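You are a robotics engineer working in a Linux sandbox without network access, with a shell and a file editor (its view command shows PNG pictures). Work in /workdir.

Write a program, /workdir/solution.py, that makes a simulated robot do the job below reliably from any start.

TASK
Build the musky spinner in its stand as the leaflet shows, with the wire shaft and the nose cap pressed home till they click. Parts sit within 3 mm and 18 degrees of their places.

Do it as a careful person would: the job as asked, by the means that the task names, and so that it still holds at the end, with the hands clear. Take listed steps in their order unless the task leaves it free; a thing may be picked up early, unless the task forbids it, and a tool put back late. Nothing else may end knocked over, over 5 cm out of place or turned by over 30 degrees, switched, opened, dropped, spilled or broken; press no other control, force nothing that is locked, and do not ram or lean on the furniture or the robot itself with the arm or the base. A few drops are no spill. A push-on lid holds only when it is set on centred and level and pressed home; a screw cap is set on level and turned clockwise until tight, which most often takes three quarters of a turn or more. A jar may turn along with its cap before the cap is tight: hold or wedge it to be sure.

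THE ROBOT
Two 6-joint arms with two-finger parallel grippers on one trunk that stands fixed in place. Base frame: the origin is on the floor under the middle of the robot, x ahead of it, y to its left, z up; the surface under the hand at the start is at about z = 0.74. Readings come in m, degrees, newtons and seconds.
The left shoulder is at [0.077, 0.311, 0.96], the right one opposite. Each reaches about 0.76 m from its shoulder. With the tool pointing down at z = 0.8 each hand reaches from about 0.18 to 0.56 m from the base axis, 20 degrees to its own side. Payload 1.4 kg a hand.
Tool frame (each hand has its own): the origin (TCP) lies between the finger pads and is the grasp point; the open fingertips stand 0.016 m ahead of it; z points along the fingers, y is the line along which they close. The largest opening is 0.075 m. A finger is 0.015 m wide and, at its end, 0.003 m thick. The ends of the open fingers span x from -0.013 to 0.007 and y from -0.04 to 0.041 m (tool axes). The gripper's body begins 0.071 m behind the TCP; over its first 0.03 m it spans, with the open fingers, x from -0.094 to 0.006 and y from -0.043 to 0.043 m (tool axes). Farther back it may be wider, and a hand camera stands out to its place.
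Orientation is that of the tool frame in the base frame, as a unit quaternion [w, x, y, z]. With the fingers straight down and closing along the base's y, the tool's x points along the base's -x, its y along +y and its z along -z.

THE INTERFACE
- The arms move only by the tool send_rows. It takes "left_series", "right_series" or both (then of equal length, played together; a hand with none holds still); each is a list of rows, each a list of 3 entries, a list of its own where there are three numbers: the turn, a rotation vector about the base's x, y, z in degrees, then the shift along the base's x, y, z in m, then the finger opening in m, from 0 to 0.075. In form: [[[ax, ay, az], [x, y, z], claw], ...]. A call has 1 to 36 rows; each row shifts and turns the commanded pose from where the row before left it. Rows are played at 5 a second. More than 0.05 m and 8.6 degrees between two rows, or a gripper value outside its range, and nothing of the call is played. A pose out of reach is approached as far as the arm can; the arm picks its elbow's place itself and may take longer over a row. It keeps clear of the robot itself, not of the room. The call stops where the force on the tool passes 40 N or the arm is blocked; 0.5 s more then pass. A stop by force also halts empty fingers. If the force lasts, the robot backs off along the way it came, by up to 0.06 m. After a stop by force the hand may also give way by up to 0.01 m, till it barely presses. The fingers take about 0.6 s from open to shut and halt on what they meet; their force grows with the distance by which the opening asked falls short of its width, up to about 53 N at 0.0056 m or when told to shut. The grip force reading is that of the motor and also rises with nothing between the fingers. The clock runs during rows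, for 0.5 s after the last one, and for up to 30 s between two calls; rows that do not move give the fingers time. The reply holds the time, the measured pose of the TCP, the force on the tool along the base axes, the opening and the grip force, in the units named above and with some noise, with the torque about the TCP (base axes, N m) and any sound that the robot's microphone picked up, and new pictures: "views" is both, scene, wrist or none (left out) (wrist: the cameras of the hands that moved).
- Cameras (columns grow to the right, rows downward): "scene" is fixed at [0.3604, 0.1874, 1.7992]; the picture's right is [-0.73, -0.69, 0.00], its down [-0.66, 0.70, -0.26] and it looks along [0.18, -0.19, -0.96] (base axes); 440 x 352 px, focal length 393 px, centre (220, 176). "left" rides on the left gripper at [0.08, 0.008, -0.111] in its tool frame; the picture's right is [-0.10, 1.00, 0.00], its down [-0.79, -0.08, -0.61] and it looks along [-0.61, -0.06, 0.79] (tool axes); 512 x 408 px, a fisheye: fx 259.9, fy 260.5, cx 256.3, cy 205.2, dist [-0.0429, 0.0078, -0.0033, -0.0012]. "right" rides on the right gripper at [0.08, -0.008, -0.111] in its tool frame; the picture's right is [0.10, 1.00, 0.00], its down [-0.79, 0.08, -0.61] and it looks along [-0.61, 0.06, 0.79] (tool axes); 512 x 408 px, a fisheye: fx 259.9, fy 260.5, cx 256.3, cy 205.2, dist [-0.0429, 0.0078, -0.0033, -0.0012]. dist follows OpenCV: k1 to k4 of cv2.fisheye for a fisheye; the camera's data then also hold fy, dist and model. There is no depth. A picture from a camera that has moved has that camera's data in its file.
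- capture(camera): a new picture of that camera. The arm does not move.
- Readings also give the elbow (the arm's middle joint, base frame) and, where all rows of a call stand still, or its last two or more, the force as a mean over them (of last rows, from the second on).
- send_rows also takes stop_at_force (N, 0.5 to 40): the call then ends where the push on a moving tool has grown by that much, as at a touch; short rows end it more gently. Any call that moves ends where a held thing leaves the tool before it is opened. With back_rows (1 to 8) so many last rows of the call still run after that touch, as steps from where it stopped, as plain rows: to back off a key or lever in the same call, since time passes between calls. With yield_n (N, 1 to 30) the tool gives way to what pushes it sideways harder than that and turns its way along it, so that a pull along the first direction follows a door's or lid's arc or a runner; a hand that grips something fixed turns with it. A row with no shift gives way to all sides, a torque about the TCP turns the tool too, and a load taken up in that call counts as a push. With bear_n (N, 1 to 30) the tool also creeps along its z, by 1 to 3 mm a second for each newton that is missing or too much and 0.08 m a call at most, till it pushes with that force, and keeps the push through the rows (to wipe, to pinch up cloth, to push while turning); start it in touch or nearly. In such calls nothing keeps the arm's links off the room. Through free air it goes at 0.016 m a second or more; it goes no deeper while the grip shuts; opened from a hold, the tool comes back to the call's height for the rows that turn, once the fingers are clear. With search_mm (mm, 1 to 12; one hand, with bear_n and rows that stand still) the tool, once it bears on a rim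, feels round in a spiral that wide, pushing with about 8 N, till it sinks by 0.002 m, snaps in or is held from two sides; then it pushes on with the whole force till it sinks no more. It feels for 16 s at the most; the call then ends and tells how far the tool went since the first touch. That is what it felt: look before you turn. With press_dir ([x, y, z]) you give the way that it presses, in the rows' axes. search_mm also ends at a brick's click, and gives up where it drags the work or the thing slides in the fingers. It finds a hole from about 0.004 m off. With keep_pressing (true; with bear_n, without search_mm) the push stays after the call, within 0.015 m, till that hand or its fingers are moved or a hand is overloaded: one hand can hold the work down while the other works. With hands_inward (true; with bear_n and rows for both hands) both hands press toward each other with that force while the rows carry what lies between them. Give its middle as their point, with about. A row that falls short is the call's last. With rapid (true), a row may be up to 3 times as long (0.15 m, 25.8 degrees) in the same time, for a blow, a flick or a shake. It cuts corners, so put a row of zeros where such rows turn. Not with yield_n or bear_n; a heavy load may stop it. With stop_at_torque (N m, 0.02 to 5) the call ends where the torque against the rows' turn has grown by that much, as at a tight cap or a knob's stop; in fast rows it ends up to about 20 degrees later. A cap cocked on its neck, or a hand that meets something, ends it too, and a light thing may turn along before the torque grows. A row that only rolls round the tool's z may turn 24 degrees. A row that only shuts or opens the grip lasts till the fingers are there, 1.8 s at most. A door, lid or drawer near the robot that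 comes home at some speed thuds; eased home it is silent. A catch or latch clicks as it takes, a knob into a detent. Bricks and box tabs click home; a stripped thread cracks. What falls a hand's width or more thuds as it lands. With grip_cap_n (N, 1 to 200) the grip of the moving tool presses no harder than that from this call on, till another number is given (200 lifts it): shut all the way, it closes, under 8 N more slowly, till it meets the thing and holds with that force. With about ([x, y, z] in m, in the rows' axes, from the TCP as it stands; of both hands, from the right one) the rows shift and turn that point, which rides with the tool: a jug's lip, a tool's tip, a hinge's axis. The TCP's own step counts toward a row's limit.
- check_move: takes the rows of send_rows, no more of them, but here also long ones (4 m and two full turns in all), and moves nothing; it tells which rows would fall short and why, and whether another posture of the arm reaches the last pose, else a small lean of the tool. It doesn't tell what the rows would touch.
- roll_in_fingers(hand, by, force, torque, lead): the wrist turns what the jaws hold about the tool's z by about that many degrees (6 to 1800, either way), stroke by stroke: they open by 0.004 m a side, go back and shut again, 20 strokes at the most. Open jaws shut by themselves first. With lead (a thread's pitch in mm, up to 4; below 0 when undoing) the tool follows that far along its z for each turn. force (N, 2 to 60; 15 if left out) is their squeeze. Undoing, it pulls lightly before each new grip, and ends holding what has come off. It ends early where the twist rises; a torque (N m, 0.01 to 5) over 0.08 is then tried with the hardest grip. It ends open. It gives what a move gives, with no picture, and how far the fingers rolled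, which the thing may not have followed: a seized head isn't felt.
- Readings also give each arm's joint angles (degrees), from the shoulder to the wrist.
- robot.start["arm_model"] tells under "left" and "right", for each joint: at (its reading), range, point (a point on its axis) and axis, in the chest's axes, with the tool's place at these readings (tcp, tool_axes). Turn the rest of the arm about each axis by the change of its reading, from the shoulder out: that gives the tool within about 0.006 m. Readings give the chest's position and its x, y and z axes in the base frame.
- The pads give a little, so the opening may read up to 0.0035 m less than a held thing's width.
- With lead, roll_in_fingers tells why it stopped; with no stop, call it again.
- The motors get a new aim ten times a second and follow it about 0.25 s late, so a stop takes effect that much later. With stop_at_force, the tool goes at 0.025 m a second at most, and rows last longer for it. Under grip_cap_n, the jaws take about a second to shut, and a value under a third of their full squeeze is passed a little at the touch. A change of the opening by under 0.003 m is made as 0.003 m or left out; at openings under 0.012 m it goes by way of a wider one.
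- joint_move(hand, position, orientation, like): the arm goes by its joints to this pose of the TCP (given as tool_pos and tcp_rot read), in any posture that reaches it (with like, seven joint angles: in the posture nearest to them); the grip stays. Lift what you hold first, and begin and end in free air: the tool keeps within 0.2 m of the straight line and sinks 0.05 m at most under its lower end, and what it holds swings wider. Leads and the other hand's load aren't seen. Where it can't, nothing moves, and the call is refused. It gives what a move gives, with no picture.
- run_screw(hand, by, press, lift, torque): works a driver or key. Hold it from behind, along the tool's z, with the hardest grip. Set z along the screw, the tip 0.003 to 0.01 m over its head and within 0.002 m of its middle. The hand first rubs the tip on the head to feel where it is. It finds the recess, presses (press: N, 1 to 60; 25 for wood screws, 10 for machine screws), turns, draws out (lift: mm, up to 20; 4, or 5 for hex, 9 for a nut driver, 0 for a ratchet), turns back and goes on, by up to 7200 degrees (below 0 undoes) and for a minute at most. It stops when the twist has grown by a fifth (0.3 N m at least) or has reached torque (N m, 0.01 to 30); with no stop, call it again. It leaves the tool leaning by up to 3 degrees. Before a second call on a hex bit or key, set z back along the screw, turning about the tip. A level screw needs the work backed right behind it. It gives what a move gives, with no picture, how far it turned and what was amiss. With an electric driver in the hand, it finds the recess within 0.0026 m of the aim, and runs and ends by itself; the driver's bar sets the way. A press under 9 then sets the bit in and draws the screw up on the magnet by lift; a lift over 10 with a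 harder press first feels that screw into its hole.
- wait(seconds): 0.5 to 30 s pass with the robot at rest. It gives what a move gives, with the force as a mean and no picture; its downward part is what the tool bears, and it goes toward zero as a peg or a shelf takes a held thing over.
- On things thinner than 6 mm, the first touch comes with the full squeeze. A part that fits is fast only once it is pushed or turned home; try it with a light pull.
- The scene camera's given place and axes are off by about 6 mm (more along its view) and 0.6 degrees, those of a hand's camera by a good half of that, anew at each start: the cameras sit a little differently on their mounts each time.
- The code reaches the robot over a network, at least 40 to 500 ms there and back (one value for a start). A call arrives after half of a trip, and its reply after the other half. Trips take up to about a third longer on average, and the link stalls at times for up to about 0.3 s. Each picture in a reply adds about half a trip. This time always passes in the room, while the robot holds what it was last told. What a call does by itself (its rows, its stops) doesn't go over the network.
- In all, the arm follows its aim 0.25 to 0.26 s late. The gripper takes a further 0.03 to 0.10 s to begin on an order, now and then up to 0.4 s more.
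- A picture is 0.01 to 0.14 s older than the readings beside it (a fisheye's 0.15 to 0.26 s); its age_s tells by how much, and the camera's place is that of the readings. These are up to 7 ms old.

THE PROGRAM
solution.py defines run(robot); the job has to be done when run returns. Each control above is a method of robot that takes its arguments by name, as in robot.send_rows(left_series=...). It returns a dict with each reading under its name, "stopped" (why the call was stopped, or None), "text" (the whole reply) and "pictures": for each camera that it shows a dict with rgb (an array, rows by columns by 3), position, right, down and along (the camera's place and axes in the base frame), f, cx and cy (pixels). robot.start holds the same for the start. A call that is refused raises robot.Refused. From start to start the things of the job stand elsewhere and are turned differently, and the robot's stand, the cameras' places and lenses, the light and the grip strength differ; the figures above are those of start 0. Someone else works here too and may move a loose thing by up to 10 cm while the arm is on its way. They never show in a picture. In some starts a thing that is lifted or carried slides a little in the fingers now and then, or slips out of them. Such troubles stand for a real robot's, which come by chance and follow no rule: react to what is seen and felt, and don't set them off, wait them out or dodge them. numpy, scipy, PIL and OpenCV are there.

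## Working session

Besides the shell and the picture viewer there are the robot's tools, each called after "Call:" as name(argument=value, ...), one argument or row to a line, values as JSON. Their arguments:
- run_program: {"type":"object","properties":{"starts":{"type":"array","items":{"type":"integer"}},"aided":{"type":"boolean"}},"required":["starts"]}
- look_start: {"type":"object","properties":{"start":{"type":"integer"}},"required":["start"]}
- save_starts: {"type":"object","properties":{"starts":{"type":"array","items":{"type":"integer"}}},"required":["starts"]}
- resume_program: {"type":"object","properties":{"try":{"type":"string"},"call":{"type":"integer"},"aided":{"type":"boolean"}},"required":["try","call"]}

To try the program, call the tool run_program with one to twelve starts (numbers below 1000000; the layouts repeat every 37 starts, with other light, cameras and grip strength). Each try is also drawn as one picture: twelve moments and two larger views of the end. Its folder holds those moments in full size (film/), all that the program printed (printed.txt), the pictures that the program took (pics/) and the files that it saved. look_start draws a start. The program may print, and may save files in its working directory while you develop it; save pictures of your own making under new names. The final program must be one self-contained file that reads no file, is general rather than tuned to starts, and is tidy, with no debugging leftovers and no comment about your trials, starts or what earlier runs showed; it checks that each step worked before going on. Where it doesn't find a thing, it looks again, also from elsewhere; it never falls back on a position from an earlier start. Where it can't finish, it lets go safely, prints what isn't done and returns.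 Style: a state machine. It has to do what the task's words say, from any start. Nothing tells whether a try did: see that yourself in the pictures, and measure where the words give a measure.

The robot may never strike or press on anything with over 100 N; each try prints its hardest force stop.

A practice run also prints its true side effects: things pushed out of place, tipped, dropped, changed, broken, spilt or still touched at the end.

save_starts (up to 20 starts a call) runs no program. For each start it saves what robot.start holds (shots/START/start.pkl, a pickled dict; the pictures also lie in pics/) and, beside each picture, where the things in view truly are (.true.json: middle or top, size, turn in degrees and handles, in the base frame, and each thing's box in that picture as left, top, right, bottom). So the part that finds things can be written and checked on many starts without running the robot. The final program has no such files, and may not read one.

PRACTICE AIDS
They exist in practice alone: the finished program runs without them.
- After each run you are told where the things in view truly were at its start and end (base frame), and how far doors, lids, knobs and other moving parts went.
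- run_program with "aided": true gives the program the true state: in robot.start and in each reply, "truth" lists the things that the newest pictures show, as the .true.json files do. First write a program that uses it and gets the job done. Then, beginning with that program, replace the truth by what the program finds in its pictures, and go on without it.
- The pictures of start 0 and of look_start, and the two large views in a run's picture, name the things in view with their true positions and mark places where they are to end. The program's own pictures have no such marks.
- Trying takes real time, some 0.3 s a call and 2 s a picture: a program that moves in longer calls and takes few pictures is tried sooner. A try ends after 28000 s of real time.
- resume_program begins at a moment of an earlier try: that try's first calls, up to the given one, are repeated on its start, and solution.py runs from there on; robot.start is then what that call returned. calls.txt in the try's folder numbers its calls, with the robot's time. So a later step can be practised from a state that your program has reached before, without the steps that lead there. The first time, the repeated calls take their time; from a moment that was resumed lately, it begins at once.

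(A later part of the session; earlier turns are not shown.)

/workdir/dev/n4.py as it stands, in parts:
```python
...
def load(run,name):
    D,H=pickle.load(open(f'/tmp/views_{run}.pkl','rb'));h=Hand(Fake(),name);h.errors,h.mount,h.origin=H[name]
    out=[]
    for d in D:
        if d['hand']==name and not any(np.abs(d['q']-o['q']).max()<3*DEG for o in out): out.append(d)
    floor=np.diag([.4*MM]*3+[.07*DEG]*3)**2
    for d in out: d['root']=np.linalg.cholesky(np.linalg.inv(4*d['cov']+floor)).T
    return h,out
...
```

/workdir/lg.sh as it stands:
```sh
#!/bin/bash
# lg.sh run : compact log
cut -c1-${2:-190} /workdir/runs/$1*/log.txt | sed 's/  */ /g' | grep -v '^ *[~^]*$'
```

View /workdir/runs/038_start59/film.png

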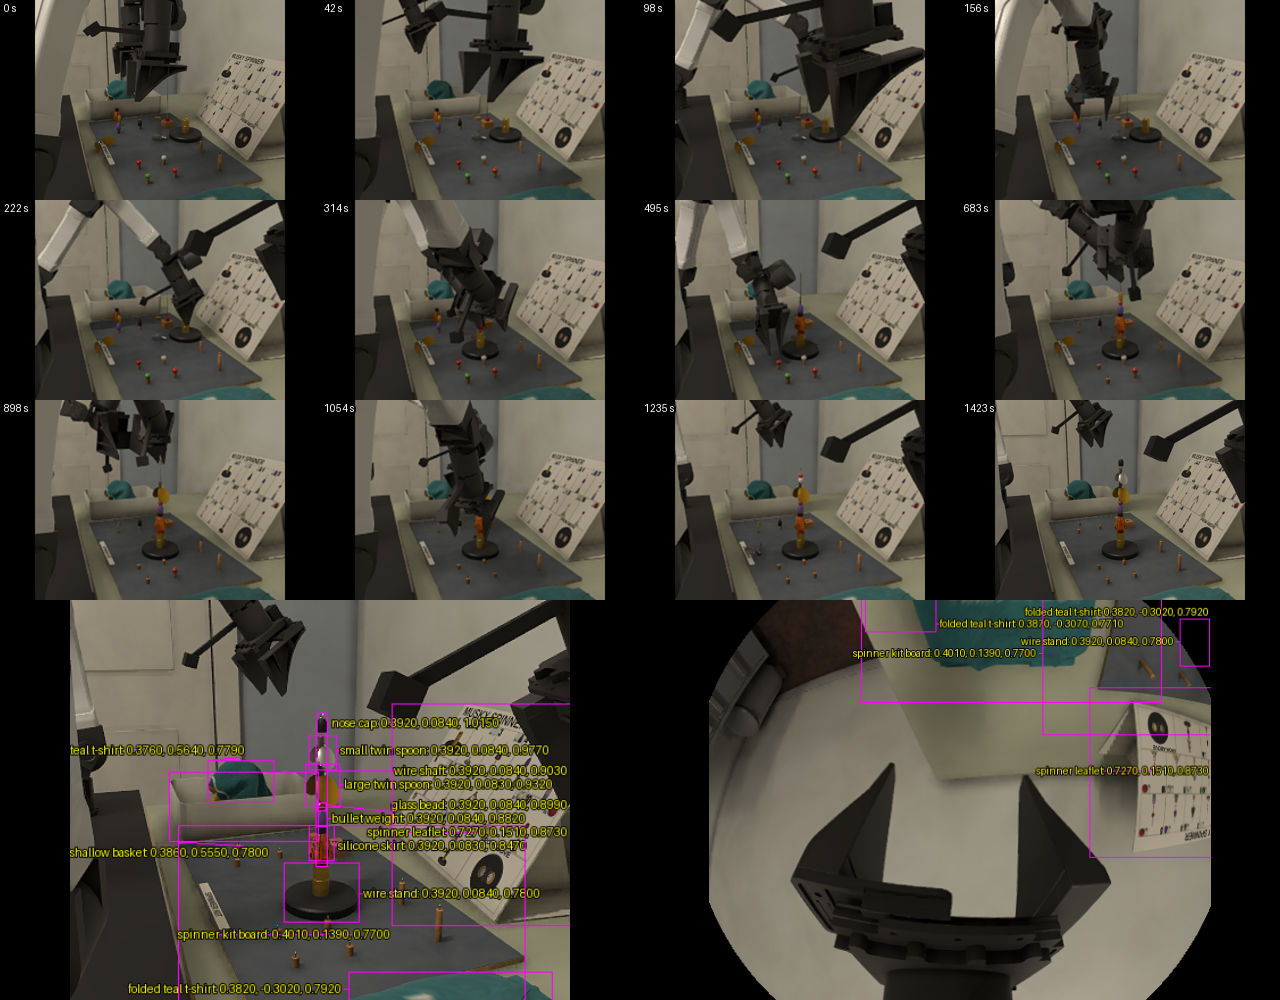

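```bash
cd /workdir; cp solution.py dev/solution_038.py; cp -r src dev/src_038; for s in 55 59; do echo == $s; ./lg.sh 038_start$s 150 | grep -E "inspect"; done; echo; ./lg.sh 038_start59 150 | grep -v TEXT | head -60; echo; ./lg.sh 038_start57 150 | grep -B8 -A12 TROUBLE
```

```text
== 55
[560] t=1252 cpu=162 inspect nose cap 
 inspect wire shaft 0.42(9)/0.50(10) [ 0.26 -0.45 0.96 -0.07 0.08 -0. ]
 inspect skirt 0.90(51)/0.96(52) [ 0.33 -0.47 0.4 -0.16 -0.04 0. ]
 inspect bullet weight 0.96(25)/0.71(24) [ 0.26 -0.59 0.65 0. 0.03 -0. ]
 inspect first red bead 1.00(14)/0.25(4) [ 0.43 -0.32 1.03 -0.05 0.01 -0. ]
 inspect brass body 1.00(21)/0.00(0) [ 0.61 -0.03 0.8 -0.18 0.1 -0. ]
 inspect green bead 0.50(6)/0.00(0) None
 inspect large twin spoon 0.96(93)/0.84(63) [ 0.4 -0.53 0.47 0.1 0.16 0. ]
 inspect white bead 0.92(11)/0.00(0) [ 0.44 -0.2 0.62 -0.06 0.01 -0. ]
 inspect second red bead 0.58(7)/0.00(0) [ 0.41 -0.18 0.77 -0.06 0. -0. ]
 inspect small twin spoon 0.89(77)/0.83(60) [ 0.25 -0.33 0.22 -0.18 -0.15 -0.06]
 inspect nose cap 0.80(25)/0.85(26) [ 0.46 -0.24 1.29 -0.04 -0.02 0. ]
== 59
[583] t=1401 cpu=184 inspect nose cap 
 inspect wire shaft 0.33(4)/0.42(5) [ 0.3 -0.27 0.58 -0.03 0.12 -0. ]
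 inspect skirt 0.89(52)/0.91(52) [-0.05 -0.36 -0.06 -0.2 -0.03 0. ]
 inspect bullet weight 0.92(24)/0.92(24) [ 0.53 -0.06 0.71 -0.14 0.09 -0. ]
 inspect first red bead 1.00(14)/0.33(4) [ 0.31 -0.26 0.91 -0.04 -0. 0. ]
 inspect brass body 0.89(19)/0.00(0) [ 0.54 0.09 -0.16 -0.16 0.07 -0. ]
 inspect green bead 0.50(6)/0.00(0) None
 inspect large twin spoon 1.00(93)/0.97(63) [ 0.46 -0.58 0.34 0.06 0.02 -0.24]
 inspect white bead 0.88(11)/0.00(0) [ 0.53 0.06 0.5 -0.07 0.02 -0. ]
 inspect second red bead 0.83(10)/0.00(0) [ 0.43 -0.07 0.9 -0.05 0. -0. ]
 inspect small twin spoon 0.94(78)/0.87(59) [ 0.85 -0.01 0.13 -0.11 -0.39 -0.37]
 inspect nose cap 1.00(26)/0.96(26) [ 0.61 -0.32 1.82 -0.07 0.01 -0. ]

[0] t=0 cpu=1 survey 
[44] t=139 cpu=28 find 
 [44] search stand 0.86 24 [111.69 21.03 45.9 ] tilt 1
 [44] search skirt 0.78 24 [-63.28 264.61 16.03] tilt 1
 [44] search large twin spoon 0.83 24 [-162.51 33.98 10.64] tilt 101
 [44] search small twin spoon 0.65 24 [18.61 33.1 11.43] tilt 103
 [50] search small twin spoon 0.68 26 [18.22 32.57 12.44] tilt 106
[50] t=172 cpu=45 arrange 
 [56] measure stand 0.92(180)/0.79(178) [110.87 21.58 -0.26] tilt 1 [ 0.05 0.58 -0.26 0.15 0.84 0. ]
[56] t=197 cpu=50 fetch stand left SHIFT lean 30 cost 0.6 q [ 17. 31. 102. 18. 90. -3.]
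 [59] register 255 [0.66 0.11 0.36] part 0.71(177) [ 0.19 -0.44 0.02]
 [59] register 256 [0.75 0.16 0.42] part 0.71(177) [ 0.21 -0.42 0.02]
 [67] held 0.72(169) [ 0.97 -0.03 0.62 -0.1 -0.46 0.07] opening 22.1
[67] t=227 cpu=51 set_down stand 
[74] t=244 cpu=51 arrange stand 
 [79] measure stand 0.78(182)/0.81(169) [-10.18 -55.47 0.07] tilt 0 [-2.52 0.96 0.07 0.12 0.35 0. ]
[79] t=257 cpu=53 choose stand 
[79] t=257 cpu=54 fetch wire shaft left lean 58 cost 1.6 q [ 23. 30. 126. -9. 141. 46.]
 [82] register 147 [0.09 0.85 0.53] part 0.94(69) [-0.08 -0.04 -0.02]
 [82] register 138 [-0.08 0.49 0.75] part 0.94(69) [ 0.08 -0.26 -0.03]
 [89] held 0.85(84) [-0.21 0.02 -0.13 -0.02 -0.22 0.01] opening 14.4
[89] t=285 cpu=55 offer wire shaft 
[93] t=298 cpu=57 align wire shaft 
 [95] obs foot [-0.5 -0.59 97.62] tilt 1.1 part 0.74(85)/0.50(22) [-0.19 0.25 0.2 ] col 0.76(136)/0.86(162) [ 0.46 0.9 -0.38] w 207 128deg
 [97] obs foot [-1.16 -0.66 92.59] tilt 0.5 part 0.82(85)/0.51(23) [-0.11 0.19 -0.17] col 0.78(140)/0.89(160) [ 0.42 -0.08 -0.55] 
 [99] obs foot [-0.53 -0.04 87.99] tilt 0.3 part 0.84(85)/0.62(26) [ 0.02 -0.01 -0.08] col 0.74(145)/0.88(160) [-0.1 -0.32 0.14] 
[99] t=305 cpu=60 thread wire shaft 
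 [103] obs foot [ 0.95 -0.31 71.97] tilt 0.1 part 0.87(78)/0.60(24) [ 0.03 0.19 -0.02] col 0.66(165)/0.85(157) [-0.2 0.24 -0.32] w 215 125deg
 [103] is_on offset [ 0.97 71.97] tug 0.0
[103] t=310 cpu=62 lower wire shaft 
[104] t=314 cpu=62 press wire shaft 
 [106] press [-10.15 -55.22 77.64] F [ 1.1 -0.3 -1.8] lag [-0.2 -0.29 -0.32 0.56 -0.42 0.09] op 14.4
 [108] press [ -9.57 -55.36 75.02] F [ 1.3 -1.1 0.4] lag [-0.19 -0.22 -0.21 0.49 -0.49 -0.19] op 14.4
 [110] press [ -9.65 -55.01 72.79] F [ 0.9 0. -3.3] lag [-0.24 -0.07 0.01 -0.17 -0.63 -0.22] op 14.4
[110] t=322 cpu=62 release wire shaft 
[112] t=327 cpu=62 check wire shaft 
 [114] check 0.91(65)/0.70(31) [-0.21 -0.1 -0.02 -0.04 -0.1 -0. ] yaw -110
[114] t=327 cpu=62 choose wire shaft 
 [118] measure skirt 0.87(75)/0.84(96) [-63.18 264.51 -0.87] tilt 0 [ 0.08 0.05 -0.3 0.45 0.23 0. ]
[118] t=341 cpu=64 fetch skirt left lean 50 cost 1.4 q [ 6. 7. 146. 13. 140. 68.]
 [120] register 133 [-0.48 0.34 0.65] part 0.71(91) [ 0.29 -0.09 -0. ]
 [120] register 133 [-0.53 0.37 0.68] part 0.71(91) [ 0.39 -0.03 0.01]
 [128] held 0.66(91) [-0.13 -0. -0.08 0.1 -0.25 0.01] opening 13.2
[128] t=362 cpu=64 offer skirt 
[132] t=372 cpu=65 align skirt 
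 [134] obs foot [ 0.61 -0.54 279.85] tilt 0.9 part 0.75(88)/0.88(58) [ 0.37 -0.17 0.66] col 0.98(35)/0.69(115) [-0.57 0.54 -0.01] w 215 113deg
 [136] obs foot [ -0.67 -0.61 274.71] tilt 0.4 part 0.76(88)/0.84(58) [ 0.24 -0.12 -0.05] col 0.92(38)/0.70(115) [ 0.62 -0.24 0.07] 
 [138] obs foot [ 0.49 -1.02 269.77] tilt 0.7 part 0.77(89)/0.90(58) [ 0.19 -0.11 -0.04] col 0.95(41)/0.72(115) [-0.24 0.27 0.05] 
 [140] obs foot [ -0.04 -0.15 265.27] tilt 0.3 part 0.78(89)/0.90(59) [ 0.14 -0.07 -0.04] col 0.93(40)/0.73(115) [ 0.14 -0.48 0.09] 
[140] t=380 cpu=66 thread skirt 
 [144] obs foot [ 0.13 0.12 255.61] tilt 0.1 part 0.76(89)/0.60(60) [0. 0.01 0.03] col 1.00(40)/0.75(106) [ 0.37 -0.07 0.11] w 211 111deg
 [144] is_on offset [ 0.17 255.61] tug 0.0
[144] t=384 cpu=67 lower skirt 
[150] t=400 cpu=67 release skirt 
[152] t=405 cpu=67 check skirt 
 [154] check 0.83(77)/0.86(63) [-0.29 -0.57 0.21 -0.15 -0.14 0. ] yaw -110
[154] t=405 cpu=67 choose skirt 
[154] t=405 cpu=68 fetch bullet weight right lean 57 cost 0.6 q [ 68. 48. 97. -30. 88. -4.]
 [157] register 129 [0.81 0.11 0.85] part 1.00(42) [-0.05 0.06 -0.03]
 [157] register 130 [ 1.11 -0.13 1.12] part 1.00(42) [-0.04 0.1 -0.02]

 [498] TEXT every row is in reach
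 [499] measure small twin spoon 0.70(113)/0.80(114) [-5.39 53.66 8.68] tilt 105 [ 0.84 -0.55 -0.9 -1.09 0.18 -1.45]
[499] t=1021 cpu=142 fetch small twin spoon left lean 90 cost 3.5 q [ 4. 74. 33. 85. 81. 47.]
 [500] TEXT every row is in reach
 [502] register 102 [-3.18 0.3 -0.92] part 0.68(121) [-0.46 -0.11 -0.22]
 [502] register 103 [-3.03 0.39 -0.86] part 0.68(121) [-0.47 -0.1 -0.2 ]
 [506] register 89 [ 0.79 0.1 -0.02] part 0.66(139) [-0.18 -0.1 0.1 ]
 [506] register 89 [0.78 0.44 0.1 ] part 0.67(139) [ 0.07 -0.39 -0.21]
 [512] TROUBLE the left arm cannot reach
[512] t=1046 cpu=143 recover small twin spoon 
[513] t=1047 cpu=143 set_down small twin spoon 
 [514] TEXT every row is in reach
[519] t=1062 cpu=144 arrange small twin spoon 
[519] t=1062 cpu=144 choose small twin spoon 
 [520] TEXT every row is in reach
 [522] TEXT every row is in reach
 [523] search small twin spoon 0.70 2 [11.85 59.07 11.95] tilt 107
 [523] measure small twin spoon 0.71(105)/0.70(105) [23.16 57.57 8.56] tilt 107 [ 0.26 -0.35 0.01 0.16 -1.49 0.23]
[523] t=1073 cpu=154 fetch small twin spoon left SHIFT lean 121 cost 1.9 q [ 5. 42. 90. 33. 71. -37.]
 [524] TEXT every row is in reach
 [525] register 216 [-0.11 -0.7 0.45] part 0.81(93) [ 0.04 0.26 -0.4 ]
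```

```bash
cd /workdir && cat dev/q21.py; cat dev/lay.py; ./lg.sh 033_start53 170 | grep -v TEXT | grep -E "search|TROUBLE|small twin|measure" | head -50; cat runs/033_start53/printed.txt | tail; ls shots | tr '\n' ' '
```

```text
from dry import *
st=int(sys.argv[1])
for seed in range(3):
  job=setup(st,st+100*seed,False);b=job.bench;d=SMALL_SPOON;p=middle_of(d,b.things[d].T);b.place(STAND,pose([-.1,0,0]))
  for tilt,spin,yaw in eval(sys.argv[2]):
    part=resting(d,p,tilted(yaw,tilt,spin));b.place(d,part);t=time.time()
    g=next(job.planner.grasps(d,part),None)
    print(st,seed,tilt,spin,yaw,g and (g.hand.name,round(g.cost,1),np.degrees(g.q).round()),'%.0fs'%(time.time()-t),flush=True)
from lib import *
import kitgeo
src=open('g1.py').read();exec(src[src.index('def boardT'):src.index('def survey')])
if __name__=='__main__':
  for st in range(37):
    T=boardT(st);tr=truth(st);s='%2d B(%.2f %5.2f)'%(st,*T[:2,3])
    for D,k in ((STAND,'St'),(SKIRT,'Sk'),(LARGE_SPOON,'L'),(SMALL_SPOON,'S')):
        if D not in tr: s+=' %s ---'%k;continue
        p,yaw,tilt=tr[D];w=apply(T,p);r=[np.hypot(w[0]-.06,w[1]-y) for y in (.3,-.3)]
        s+=' | %s(%4.0f %4.0f) '%(k,p[0]*1e3,p[1]*1e3)+('r %.2f %.2f'%tuple(r) if D is STAND else 'r%.2f'%min(r))+(' t%3.0f'%tilt if D.bladed else '')
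    print(s)
 [43] search stand 0.85 24 [-69.83 -16.21 46.51] tilt 1
 [43] search skirt 0.94 24 [-151.42 167.16 16.08] tilt 0
 [43] search large twin spoon 0.87 24 [-150.18 -169.08 18.99] tilt 0
 [43] search small twin spoon 0.80 24 [177.6 9.44 6.88] tilt 114
 [48] measure stand 0.94(181)/0.74(180) [-70.45 -15.98 -0.04] tilt 1 [ 0.17 0.45 -0.04 -0.21 0.7 0. ]
 [76] measure stand 0.74(181)/0.72(181) [-114.2 32.33 0.21] tilt 0 [-0.24 0.18 0.21 0.18 0.26 0. ]
 [119] measure skirt 0.77(94)/0.75(96) [-151.77 166.65 -0.68] tilt 0 [-0.3 -0.45 -0.16 0.02 -0. 0. ]
 [321] search large twin spoon 0.30 2 [-167.3 -180.37 26.45] tilt 63
 [321] measure large twin spoon 0.26(143)/0.34(139) [-181.32 -185.88 34.23] tilt 63 [-0.6 0.29 -0.63 2.36 -0.86 -0.42]
 [321] TROUBLE the large twin spoon is not where it was
 [326] search large twin spoon 0.78 2 [-104.96 -161.95 16.45] tilt 109
 [331] measure large twin spoon 0.79(143)/0.81(140) [ -96.54 -177. 9.95] tilt 110 [ 0.72 -1.11 -0.98 -0.32 -0.35 -1.67]
 [351] measure large twin spoon 0.85(138)/0.63(141) [-108.47 -83.43 10.75] tilt 108 [ 1.37 1.99 -0.18 -1.45 -1.86 -0.42]
 [460] measure small twin spoon 0.65(50)/0.68(42) [185.22 17.02 1.98] tilt 113 [-0.02 -0.2 -0.14 0.65 -0.44 -0.39]
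[460] t=940 cpu=135 fetch small twin spoon right SHIFT lean 145 cost 9.4 q [23. 69. 61. -8. 92. 43.]
 [470] TROUBLE the small twin spoon is not between the fingers
[470] t=966 cpu=136 recover small twin spoon 
[474] t=971 cpu=136 find small twin spoon 
 [479] search small twin spoon 0.71 2 [194.94 8.36 1.96] tilt 105
[479] t=983 cpu=138 arrange small twin spoon 
[479] t=983 cpu=138 choose small twin spoon 
 [484] measure small twin spoon 0.68(52)/0.72(54) [205.85 8.39 -0.43] tilt 105 [-0.64 -0.34 -1. 0.05 0.73 1.02]
 [484] TROUBLE the small twin spoon cannot be taken
[484] t=996 cpu=144 recover small twin spoon 
[484] t=996 cpu=144 reorient small twin spoon 
[492] t=1014 cpu=150 find small twin spoon 
[492] t=1014 cpu=150 arrange small twin spoon 
[492] t=1014 cpu=150 choose small twin spoon 
 [496] measure small twin spoon 0.63(51)/0.67(54) [205.62 8.63 -0.65] tilt 105 [-0.26 0.24 -1.22 -0.17 1.45 0.67]
 [496] TROUBLE the small twin spoon cannot be taken
[496] t=1027 cpu=155 recover small twin spoon 
[496] t=1027 cpu=155 find small twin spoon 
[496] t=1027 cpu=155 arrange small twin spoon 
[496] t=1027 cpu=155 choose small twin spoon 
 [500] measure small twin spoon 0.79(52)/0.67(54) [205.33 8.94 -0.05] tilt 105 [-0.37 0.29 -0.62 0. 0.53 -0.62]
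 [500] TROUBLE the small twin spoon cannot be taken
[500] t=1036 cpu=161 recover small twin spoon 
[500] t=1036 cpu=161 reorient small twin spoon 
[508] t=1053 cpu=166 find small twin spoon 
[508] t=1053 cpu=166 arrange small twin spoon 
[508] t=1053 cpu=166 choose small twin spoon 
 [512] measure small twin spoon 0.70(52)/0.66(54) [205.24 8.58 0. ] tilt 105 [-0.12 -0.35 -0.57 -0.92 0.69 -0.09]
 [512] TROUBLE the small twin spoon cannot be taken
[512] t=1066 cpu=171 recover small twin spoon 
[512] t=1066 cpu=171 find small twin spoon 
[512] t=1066 cpu=171 arrange small twin spoon 
[512] t=1066 cpu=171 choose small twin spoon 
 [516] measure small twin spoon 0.78(52)/0.66(54) [205.14 8.78 0. ] tilt 105 [-0.13 0.14 -0.57 0.69 0.75 0.13]
 [516] TROUBLE the small twin spoon cannot be taken
[516] t=1075 cpu=177 recover small twin spoon 
choose: the large twin spoon is not where it was
fetch: the small twin spoon is not between the fingers
choose: the small twin spoon cannot be taken
choose: the small twin spoon cannot be taken
choose: the small twin spoon cannot be taken
choose: the small twin spoon cannot be taken
choose: the small twin spoon cannot be taken
choose: the small twin spoon cannot be taken
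choose: the small twin spoon cannot be taken
Not done; still to be built in: small twin spoon, nose cap
0 1 10 11 12 13 14 15 16 17 18 19 2 20 21 22 23 24 25 26 27 28 29 3 30 31 32 33 34 35 36 37 38 39 4 5 6 7 8 9 
```

View /workdir/runs/033_start53/film.png

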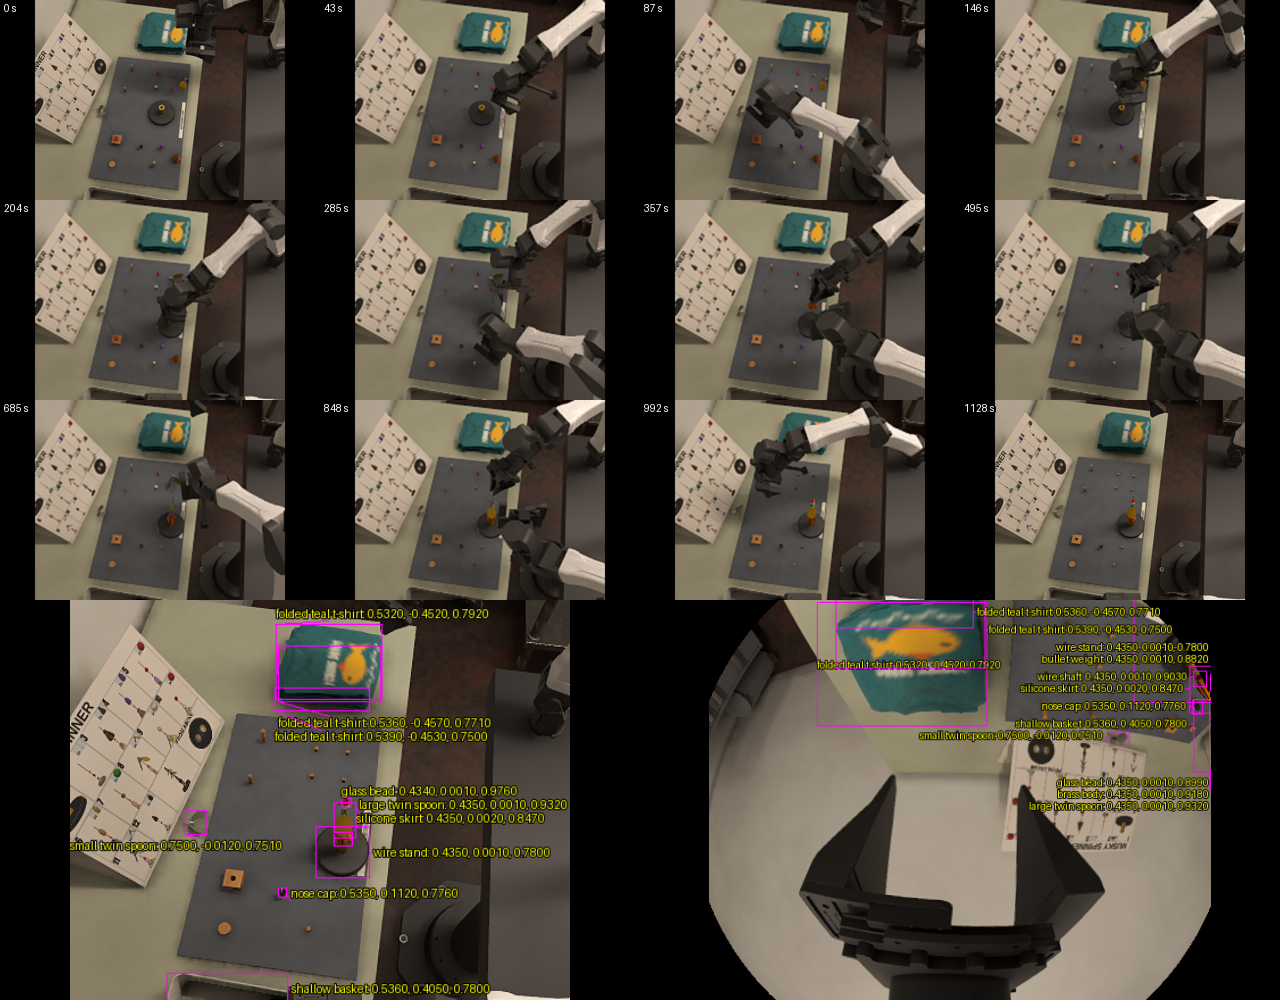

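```bash
cd /workdir && ./lg.sh 033_start53 190 | awk '/^\[460\]/,/^\[479\]/' | head -30; ls runs/033_start53/fits | awk -F_ '$1>=455 && $1<=485' | tr '\n' ' '; sed -n '458,474p' runs/033_start53/calls.txt | cut -c1-200; python - <<'EOF'
import json,glob
for f in glob.glob('/workdir/shots/16/pics/*scene*.true.json')+glob.glob('/workdir/shots/16/*scene*.true.json'):
    t=json.load(open(f))
    for x in (t if isinstance(t,list) else t.get('things',t)):
        if 'spoon' in str(x) or 'board' in str(x): print(x)
EOF
```

```text
[460] t=940 cpu=135 fetch small twin spoon right SHIFT lean 145 cost 9.4 q [23. 69. 61. -8. 92. 43.]
 [461] TEXT every row is in reach
 [462] register 95 [0.2 0.67 0.19] part 0.54(98) [-0.04 0.23 0.07]
 [462] register 95 [0.2 0.67 0.19] part 0.54(98) [-0.04 0.23 0.07]
 [465] register 105 [ 0.25 -1.23 0.23] part 0.48(109) [ 0.05 0.15 -0.09]
 [465] register 105 [ 0.22 -1.52 0.29] part 0.47(108) [0.07 0.15 0.01]
 [470] TROUBLE the small twin spoon is not between the fingers
[470] t=966 cpu=136 recover small twin spoon 
[474] t=971 cpu=136 find small twin spoon 
 [475] TEXT every row is in reach
 [477] TEXT every row is in reach
 [479] search small twin spoon 0.71 2 [194.94 8.36 1.96] tilt 105
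[479] t=983 cpu=138 arrange small twin spoon 
456_check.png 460_measure.png 462_pick.png 465_pick.png 479_search_small.png 484_measure.png 458 933.9 s send_rows
459 934.6 s check_move
460 939.8 s send_rows
461 948.9 s check_move
462 953.8 s send_rows
463 955.6 s send_rows
464 956.7 s send_rows
465 958.9 s send_rows
466 960.5 s send_rows
467 961.5 s send_rows
468 962.3 s send_rows
469 964.3 s send_rows
470 965.5 s send_rows
471 966.5 s send_rows
472 968.0 s send_rows
473 969.2 s send_rows
474 971.4 s send_rows
{'name': 'large twin spoon', 'centre': [0.406, -0.201, 0.775], 'size': [0.068, 0.03, 0.052], 'yaw': -105.0, 'tilt': 0, 'foot_top_z': [0.749, 0.801], 'box': [253, 148, 275, 171]}
{'name': 'small twin spoon', 'centre': [0.732, -0.008, 0.753], 'size': [0.054, 0.023, 0.042], 'yaw': -51.0, 'tilt': 114, 'foot_top_z': [0.727, 0.78], 'box': [104, 165, 121, 183]}
{'name': 'spinner kit board', 'centre': [0.55, -0.028, 0.77], 'size': [0.56, 0.34, 0.06], 'yaw': -88.0, 'tilt': 0, 'foot_top_z': [0.74, 0.8], 'box': [63, 87, 281, 340]}
```

```bash
cd /workdir/runs/033_start53/fits && python - <<'EOF'
import cv2,numpy as np
ims=[cv2.imread(f) for f in ['460_measure.png','462_pick.png','465_pick.png']]
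h=max(i.shape[0] for i in ims)
ims=[cv2.copyMakeBorder(i,0,h-i.shape[0],0,4,0) for i in ims]
cv2.imwrite('/tmp/a.png',np.hstack(ims))
EOF
cd /workdir/dev && cat dry.py | head -40; python - <<'EOF'
import pickle
f=open('/workdir/runs/033_start53/rec.pkl','rb')
while True:
    try: name,kw,r=pickle.load(f)
    except EOFError: break
    if 462<=r['n']<=471: print(r['n'],name,r.get('right_tool_pos'),r.get('right_opening'),r.get('right_wrist_force'),r.get('right_joint angles'))
EOF
```

```text
"""planning-only dry run over the layouts: python dry.py first last"""
import sys,time,io,contextlib
from lay import *
V='-v' in sys.argv
class Fake:
    class Refused(Exception): pass
    def __init__(s,st): s.start=pickle.load(open(f'/workdir/shots/{st}/start.pkl','rb'))
def play_rows(h,aims,hold=0,picture=False,**o):
    if len(aims): h.aim=aims[-1];h.q=h.aim-h.lead(h.aim) if not h.burden else h.aim-h.lead(h.aim-h.lead(h.aim-h.lead(h.q)))
    h.opening=h.claw if h.claw>0 else max(.002,JOB[0].grasp.width-.001);h.clicked=True
    return {}
def drive(h,path,free=True,opening=None,**o): h.claw=h.claw if opening is None else opening;h.q=h.aim=path[-1];h.opening=h.claw if h.claw>0 else h.opening;h.nrows+=len(path);return {}
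Hand.play_rows=play_rows;Hand.drive=drive;Hand.bear=lambda h,w:None;Hand.nrows=0
Hand.sway=lambda h,s:h.pads;Hand.allowed=lambda *a:True
class DV:
    def __init__(s,h): s.T=h.T@h.mount;s.p=s.T[:3,3]
Hand.view=lambda h,reply=None:DV(h)
Bench.register=lambda b,v,*a,**k:v;Job.sight=lambda j,r:Body(j.bench.things[j.part].pieces,j.bench.things[j.part].T);Bench.follow_board=lambda b:None
def measure(b,d):
    if len(b.look_at(middle_of(d,b.things[d].T),distances=(0.17,0.21,0.26,0.34),without=[d]))<2: OUT.append('FEWVIEWS')
Bench.measure=measure
import lib;lib.match=lambda *a:1.0
Bench.find_bore=lambda *a:None;Job.fit_held=lambda *a:None;Job.observe=lambda *a:None
Job.fit_on_stand=lambda j,v,p:[np.zeros(6) for _ in p]
Job.press=lambda j:(OUT.append('F%d/%.0f'%(j.hand.strength(j.hand.q),wrap(yaw_of(j.hand.T[:3,2])-j.hand.bearing(j.stand.p))/DEG)),j.release)[1]
_post=Planner.post
def post(p,w,point,facing,*a):
    q=_post(p,w,point,facing,*a)
    if q is not None:
        c=apply(w.tool_at(q),w.mount[:3,3]);d=np.linalg.norm(c-point);a=abs(wrap(yaw_of(point-c)-facing))/DEG
        if d>.26 or a<70: OUT.append('w%.0f/%.0f'%(d*100,a))
    return q
Planner.post=post
JOB=[None];OUT=[]
def setup(st,seed,topple=False):
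    rng=np.random.default_rng(seed);job=JOB[0]=Job(Fake(st));b=job.bench;T=boardT(st);tr=truth(st)
    for h in b.hands:
        h.errors=Hand.USUAL+Hand.SPREAD*rng.normal(size=24)*np.r_[.3,.5,.5,.5,.5,.5,.2,.1,[.5]*16]
        h.frame=pose(-T[:3,3]);h.errors[0]+=0;h.q=np.radians([-12,-5,100,50,90,0])
    for D,(p,yaw,tilt) in tr.items():
462 send_rows [0.6799, -0.0085, 0.7983] 0.0189 [0.0, 0.3, 0.4] [23.1, 68.5, 0.0, 60.4, -7.9, 92.0, 43.5]
463 send_rows [0.689, -0.0041, 0.7875] 0.0189 [-8.0, -4.5, 1.8] [23.5, 72.8, 0.0, 53.7, -5.2, 93.3, 43.8]
464 send_rows [0.6899, -0.0022, 0.7904] 0.0189 [-3.1, -1.5, 0.3] [23.6, 72.8, 0.0, 53.2, -4.9, 93.4, 43.8]
465 send_rows [0.6966, 0.0013, 0.7868] 0.0189 [-2.4, -1.6, 1.1] [23.7, 75.7, 0.0, 48.3, -3.2, 93.7, 43.7]
466 send_rows [0.7011, 0.0048, 0.7828] 0.0189 [2.6, 2.1, -0.3] [23.4, 78.4, 0.0, 44.1, -2.0, 92.0, 43.4]
467 send_rows [0.7024, 0.002, 0.7825] 0.0189 [-0.3, -0.8, 1.8] [23.2, 78.5, 0.0, 43.9, -2.0, 91.8, 43.3]
468 send_rows [0.7027, 0.0017, 0.781] 0.0189 [-2.4, -0.6, 0.6] [23.1, 78.8, 0.0, 43.6, -1.9, 91.7, 43.3]
469 send_rows [0.7023, 0.0016, 0.7812] 0.0 [-2.6, -0.2, 1.0] [23.0, 78.9, 0.0, 43.3, -1.5, 91.1, 43.1]
470 send_rows [0.7024, 0.0015, 0.7812] 0.0 [-3.6, -1.4, 0.5] [23.0, 78.9, 0.0, 43.3, -1.5, 91.1, 43.1]
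471 send_rows [0.7024, 0.0015, 0.7812] 0.0 [-3.6, -1.7, 0.2] [23.0, 78.9, 0.0, 43.3, -1.5, 91.1, 43.1]
```

View /tmp/a.png

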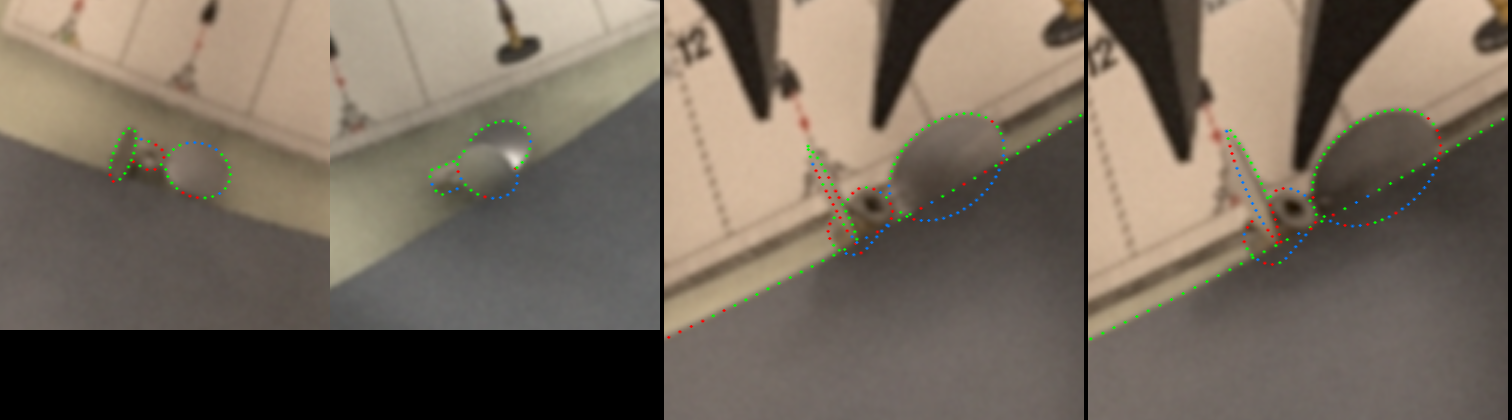

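```bash
cd /workdir/dev && cat lib.py | head -30; cat q27.py | head -20; ls ../runs/033_start53/states | awk -F_ '$1>=450 && $1<=480' | tr '\n' ' '
```

```text
import glob,pickle,sys,os
sys.path.insert(0,'/workdir/dev')
for _f in sorted(glob.glob('/workdir/src/[a-y]_*.py')): exec(compile(open(_f).read(),_f,'exec'))
np.set_printoptions(precision=2,suppress=True,linewidth=190)
def quat2R(q): return Rotation.from_quat([q[1],q[2],q[3],q[0]]).as_matrix()
def readT(r,h): return pose(r[h+'_tool_pos'],quat2R(r[h+'_tcp_rot']))
def picT(p):
    U,_,V=np.linalg.svd(np.array([p['right'],p['down'],p['along']],float).T);return pose(p['position'],U@V)
def draw(view,bodies,centre=None,half=50,s=4,gain=1.6,flip=True,reach=1.5):
    c=view.centre if centre is None else (view.project(centre) if len(centre)==3 else np.array(centre))
    hx,hy=(half,half) if np.isscalar(half) else half
    x0,y0=int(c[0]-hx),int(c[1]-hy)
    M=np.array([[s,0,-(x0-.5)*s-.5],[0,s,-(y0-.5)*s-.5]],float)
    im=cv2.warpAffine((np.clip(view.image*gain/255,0,1)**.8*255).astype(np.uint8),M,(int(2*hx*s),int(2*hy*s)),flags=cv2.INTER_CUBIC)
    if bodies is not None:
      for o in outlines(view,bodies):
        off,cl=find_edges(view,o,reach)
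        for u,d,k in zip(o.uv[o.usable],off,cl):
            p=(M@np.r_[u,1]*16).astype(int);cv2.circle(im,tuple(map(int,p)),18 if s>2 else 10,(0,255,0) if k>.4 and abs(d)<.7 else (255,0,0) if k>.4 else (0,120,255),-1,cv2.LINE_AA,4)
    return np.ascontiguousarray(im[::-1,::-1]) if flip else im
def sheet(ims,cols,out='/tmp/m.png'):
    h=max(i.shape[0] for i in ims);w=max(i.shape[1] for i in ims);W=np.zeros((h*((len(ims)+cols-1)//cols),w*cols,3),np.uint8)
    for k,i in enumerate(ims): W[(k//cols)*h:(k//cols)*h+i.shape[0],(k%cols)*w:(k%cols)*w+i.shape[1]]=i
    cv2.imwrite(out,W[...,::-1])
from rp import *
import rp
out=[]
for a in sys.argv[1:]:
    run,n=a.split(':');n=int(n)
    k=max(int(os.path.basename(f)[:3]) for f in glob.glob(f'/workdir/runs/{run}/states/*_align.pkl') if int(os.path.basename(f)[:3])<n)
    job,state,R=at(run,k,'align');t=time.time()
    try: job.observe((7,5,3,2,1.5))
    except Trouble as e: print(e)
    print('%.1fs'%(time.time()-t))
    v=OBS[0];out+=[draw(w,[OBS[1][0],job.seen],job.hand.pads-UP*.015,45,2.5) for w in v[:2]]
sheet(out,6)
450_lower.pkl 452_release.pkl 454_check.pkl 456_choose.pkl 460_fetch.pkl 470_recover.pkl 474_find.pkl 479_arrange.pkl 479_choose.pkl 
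```

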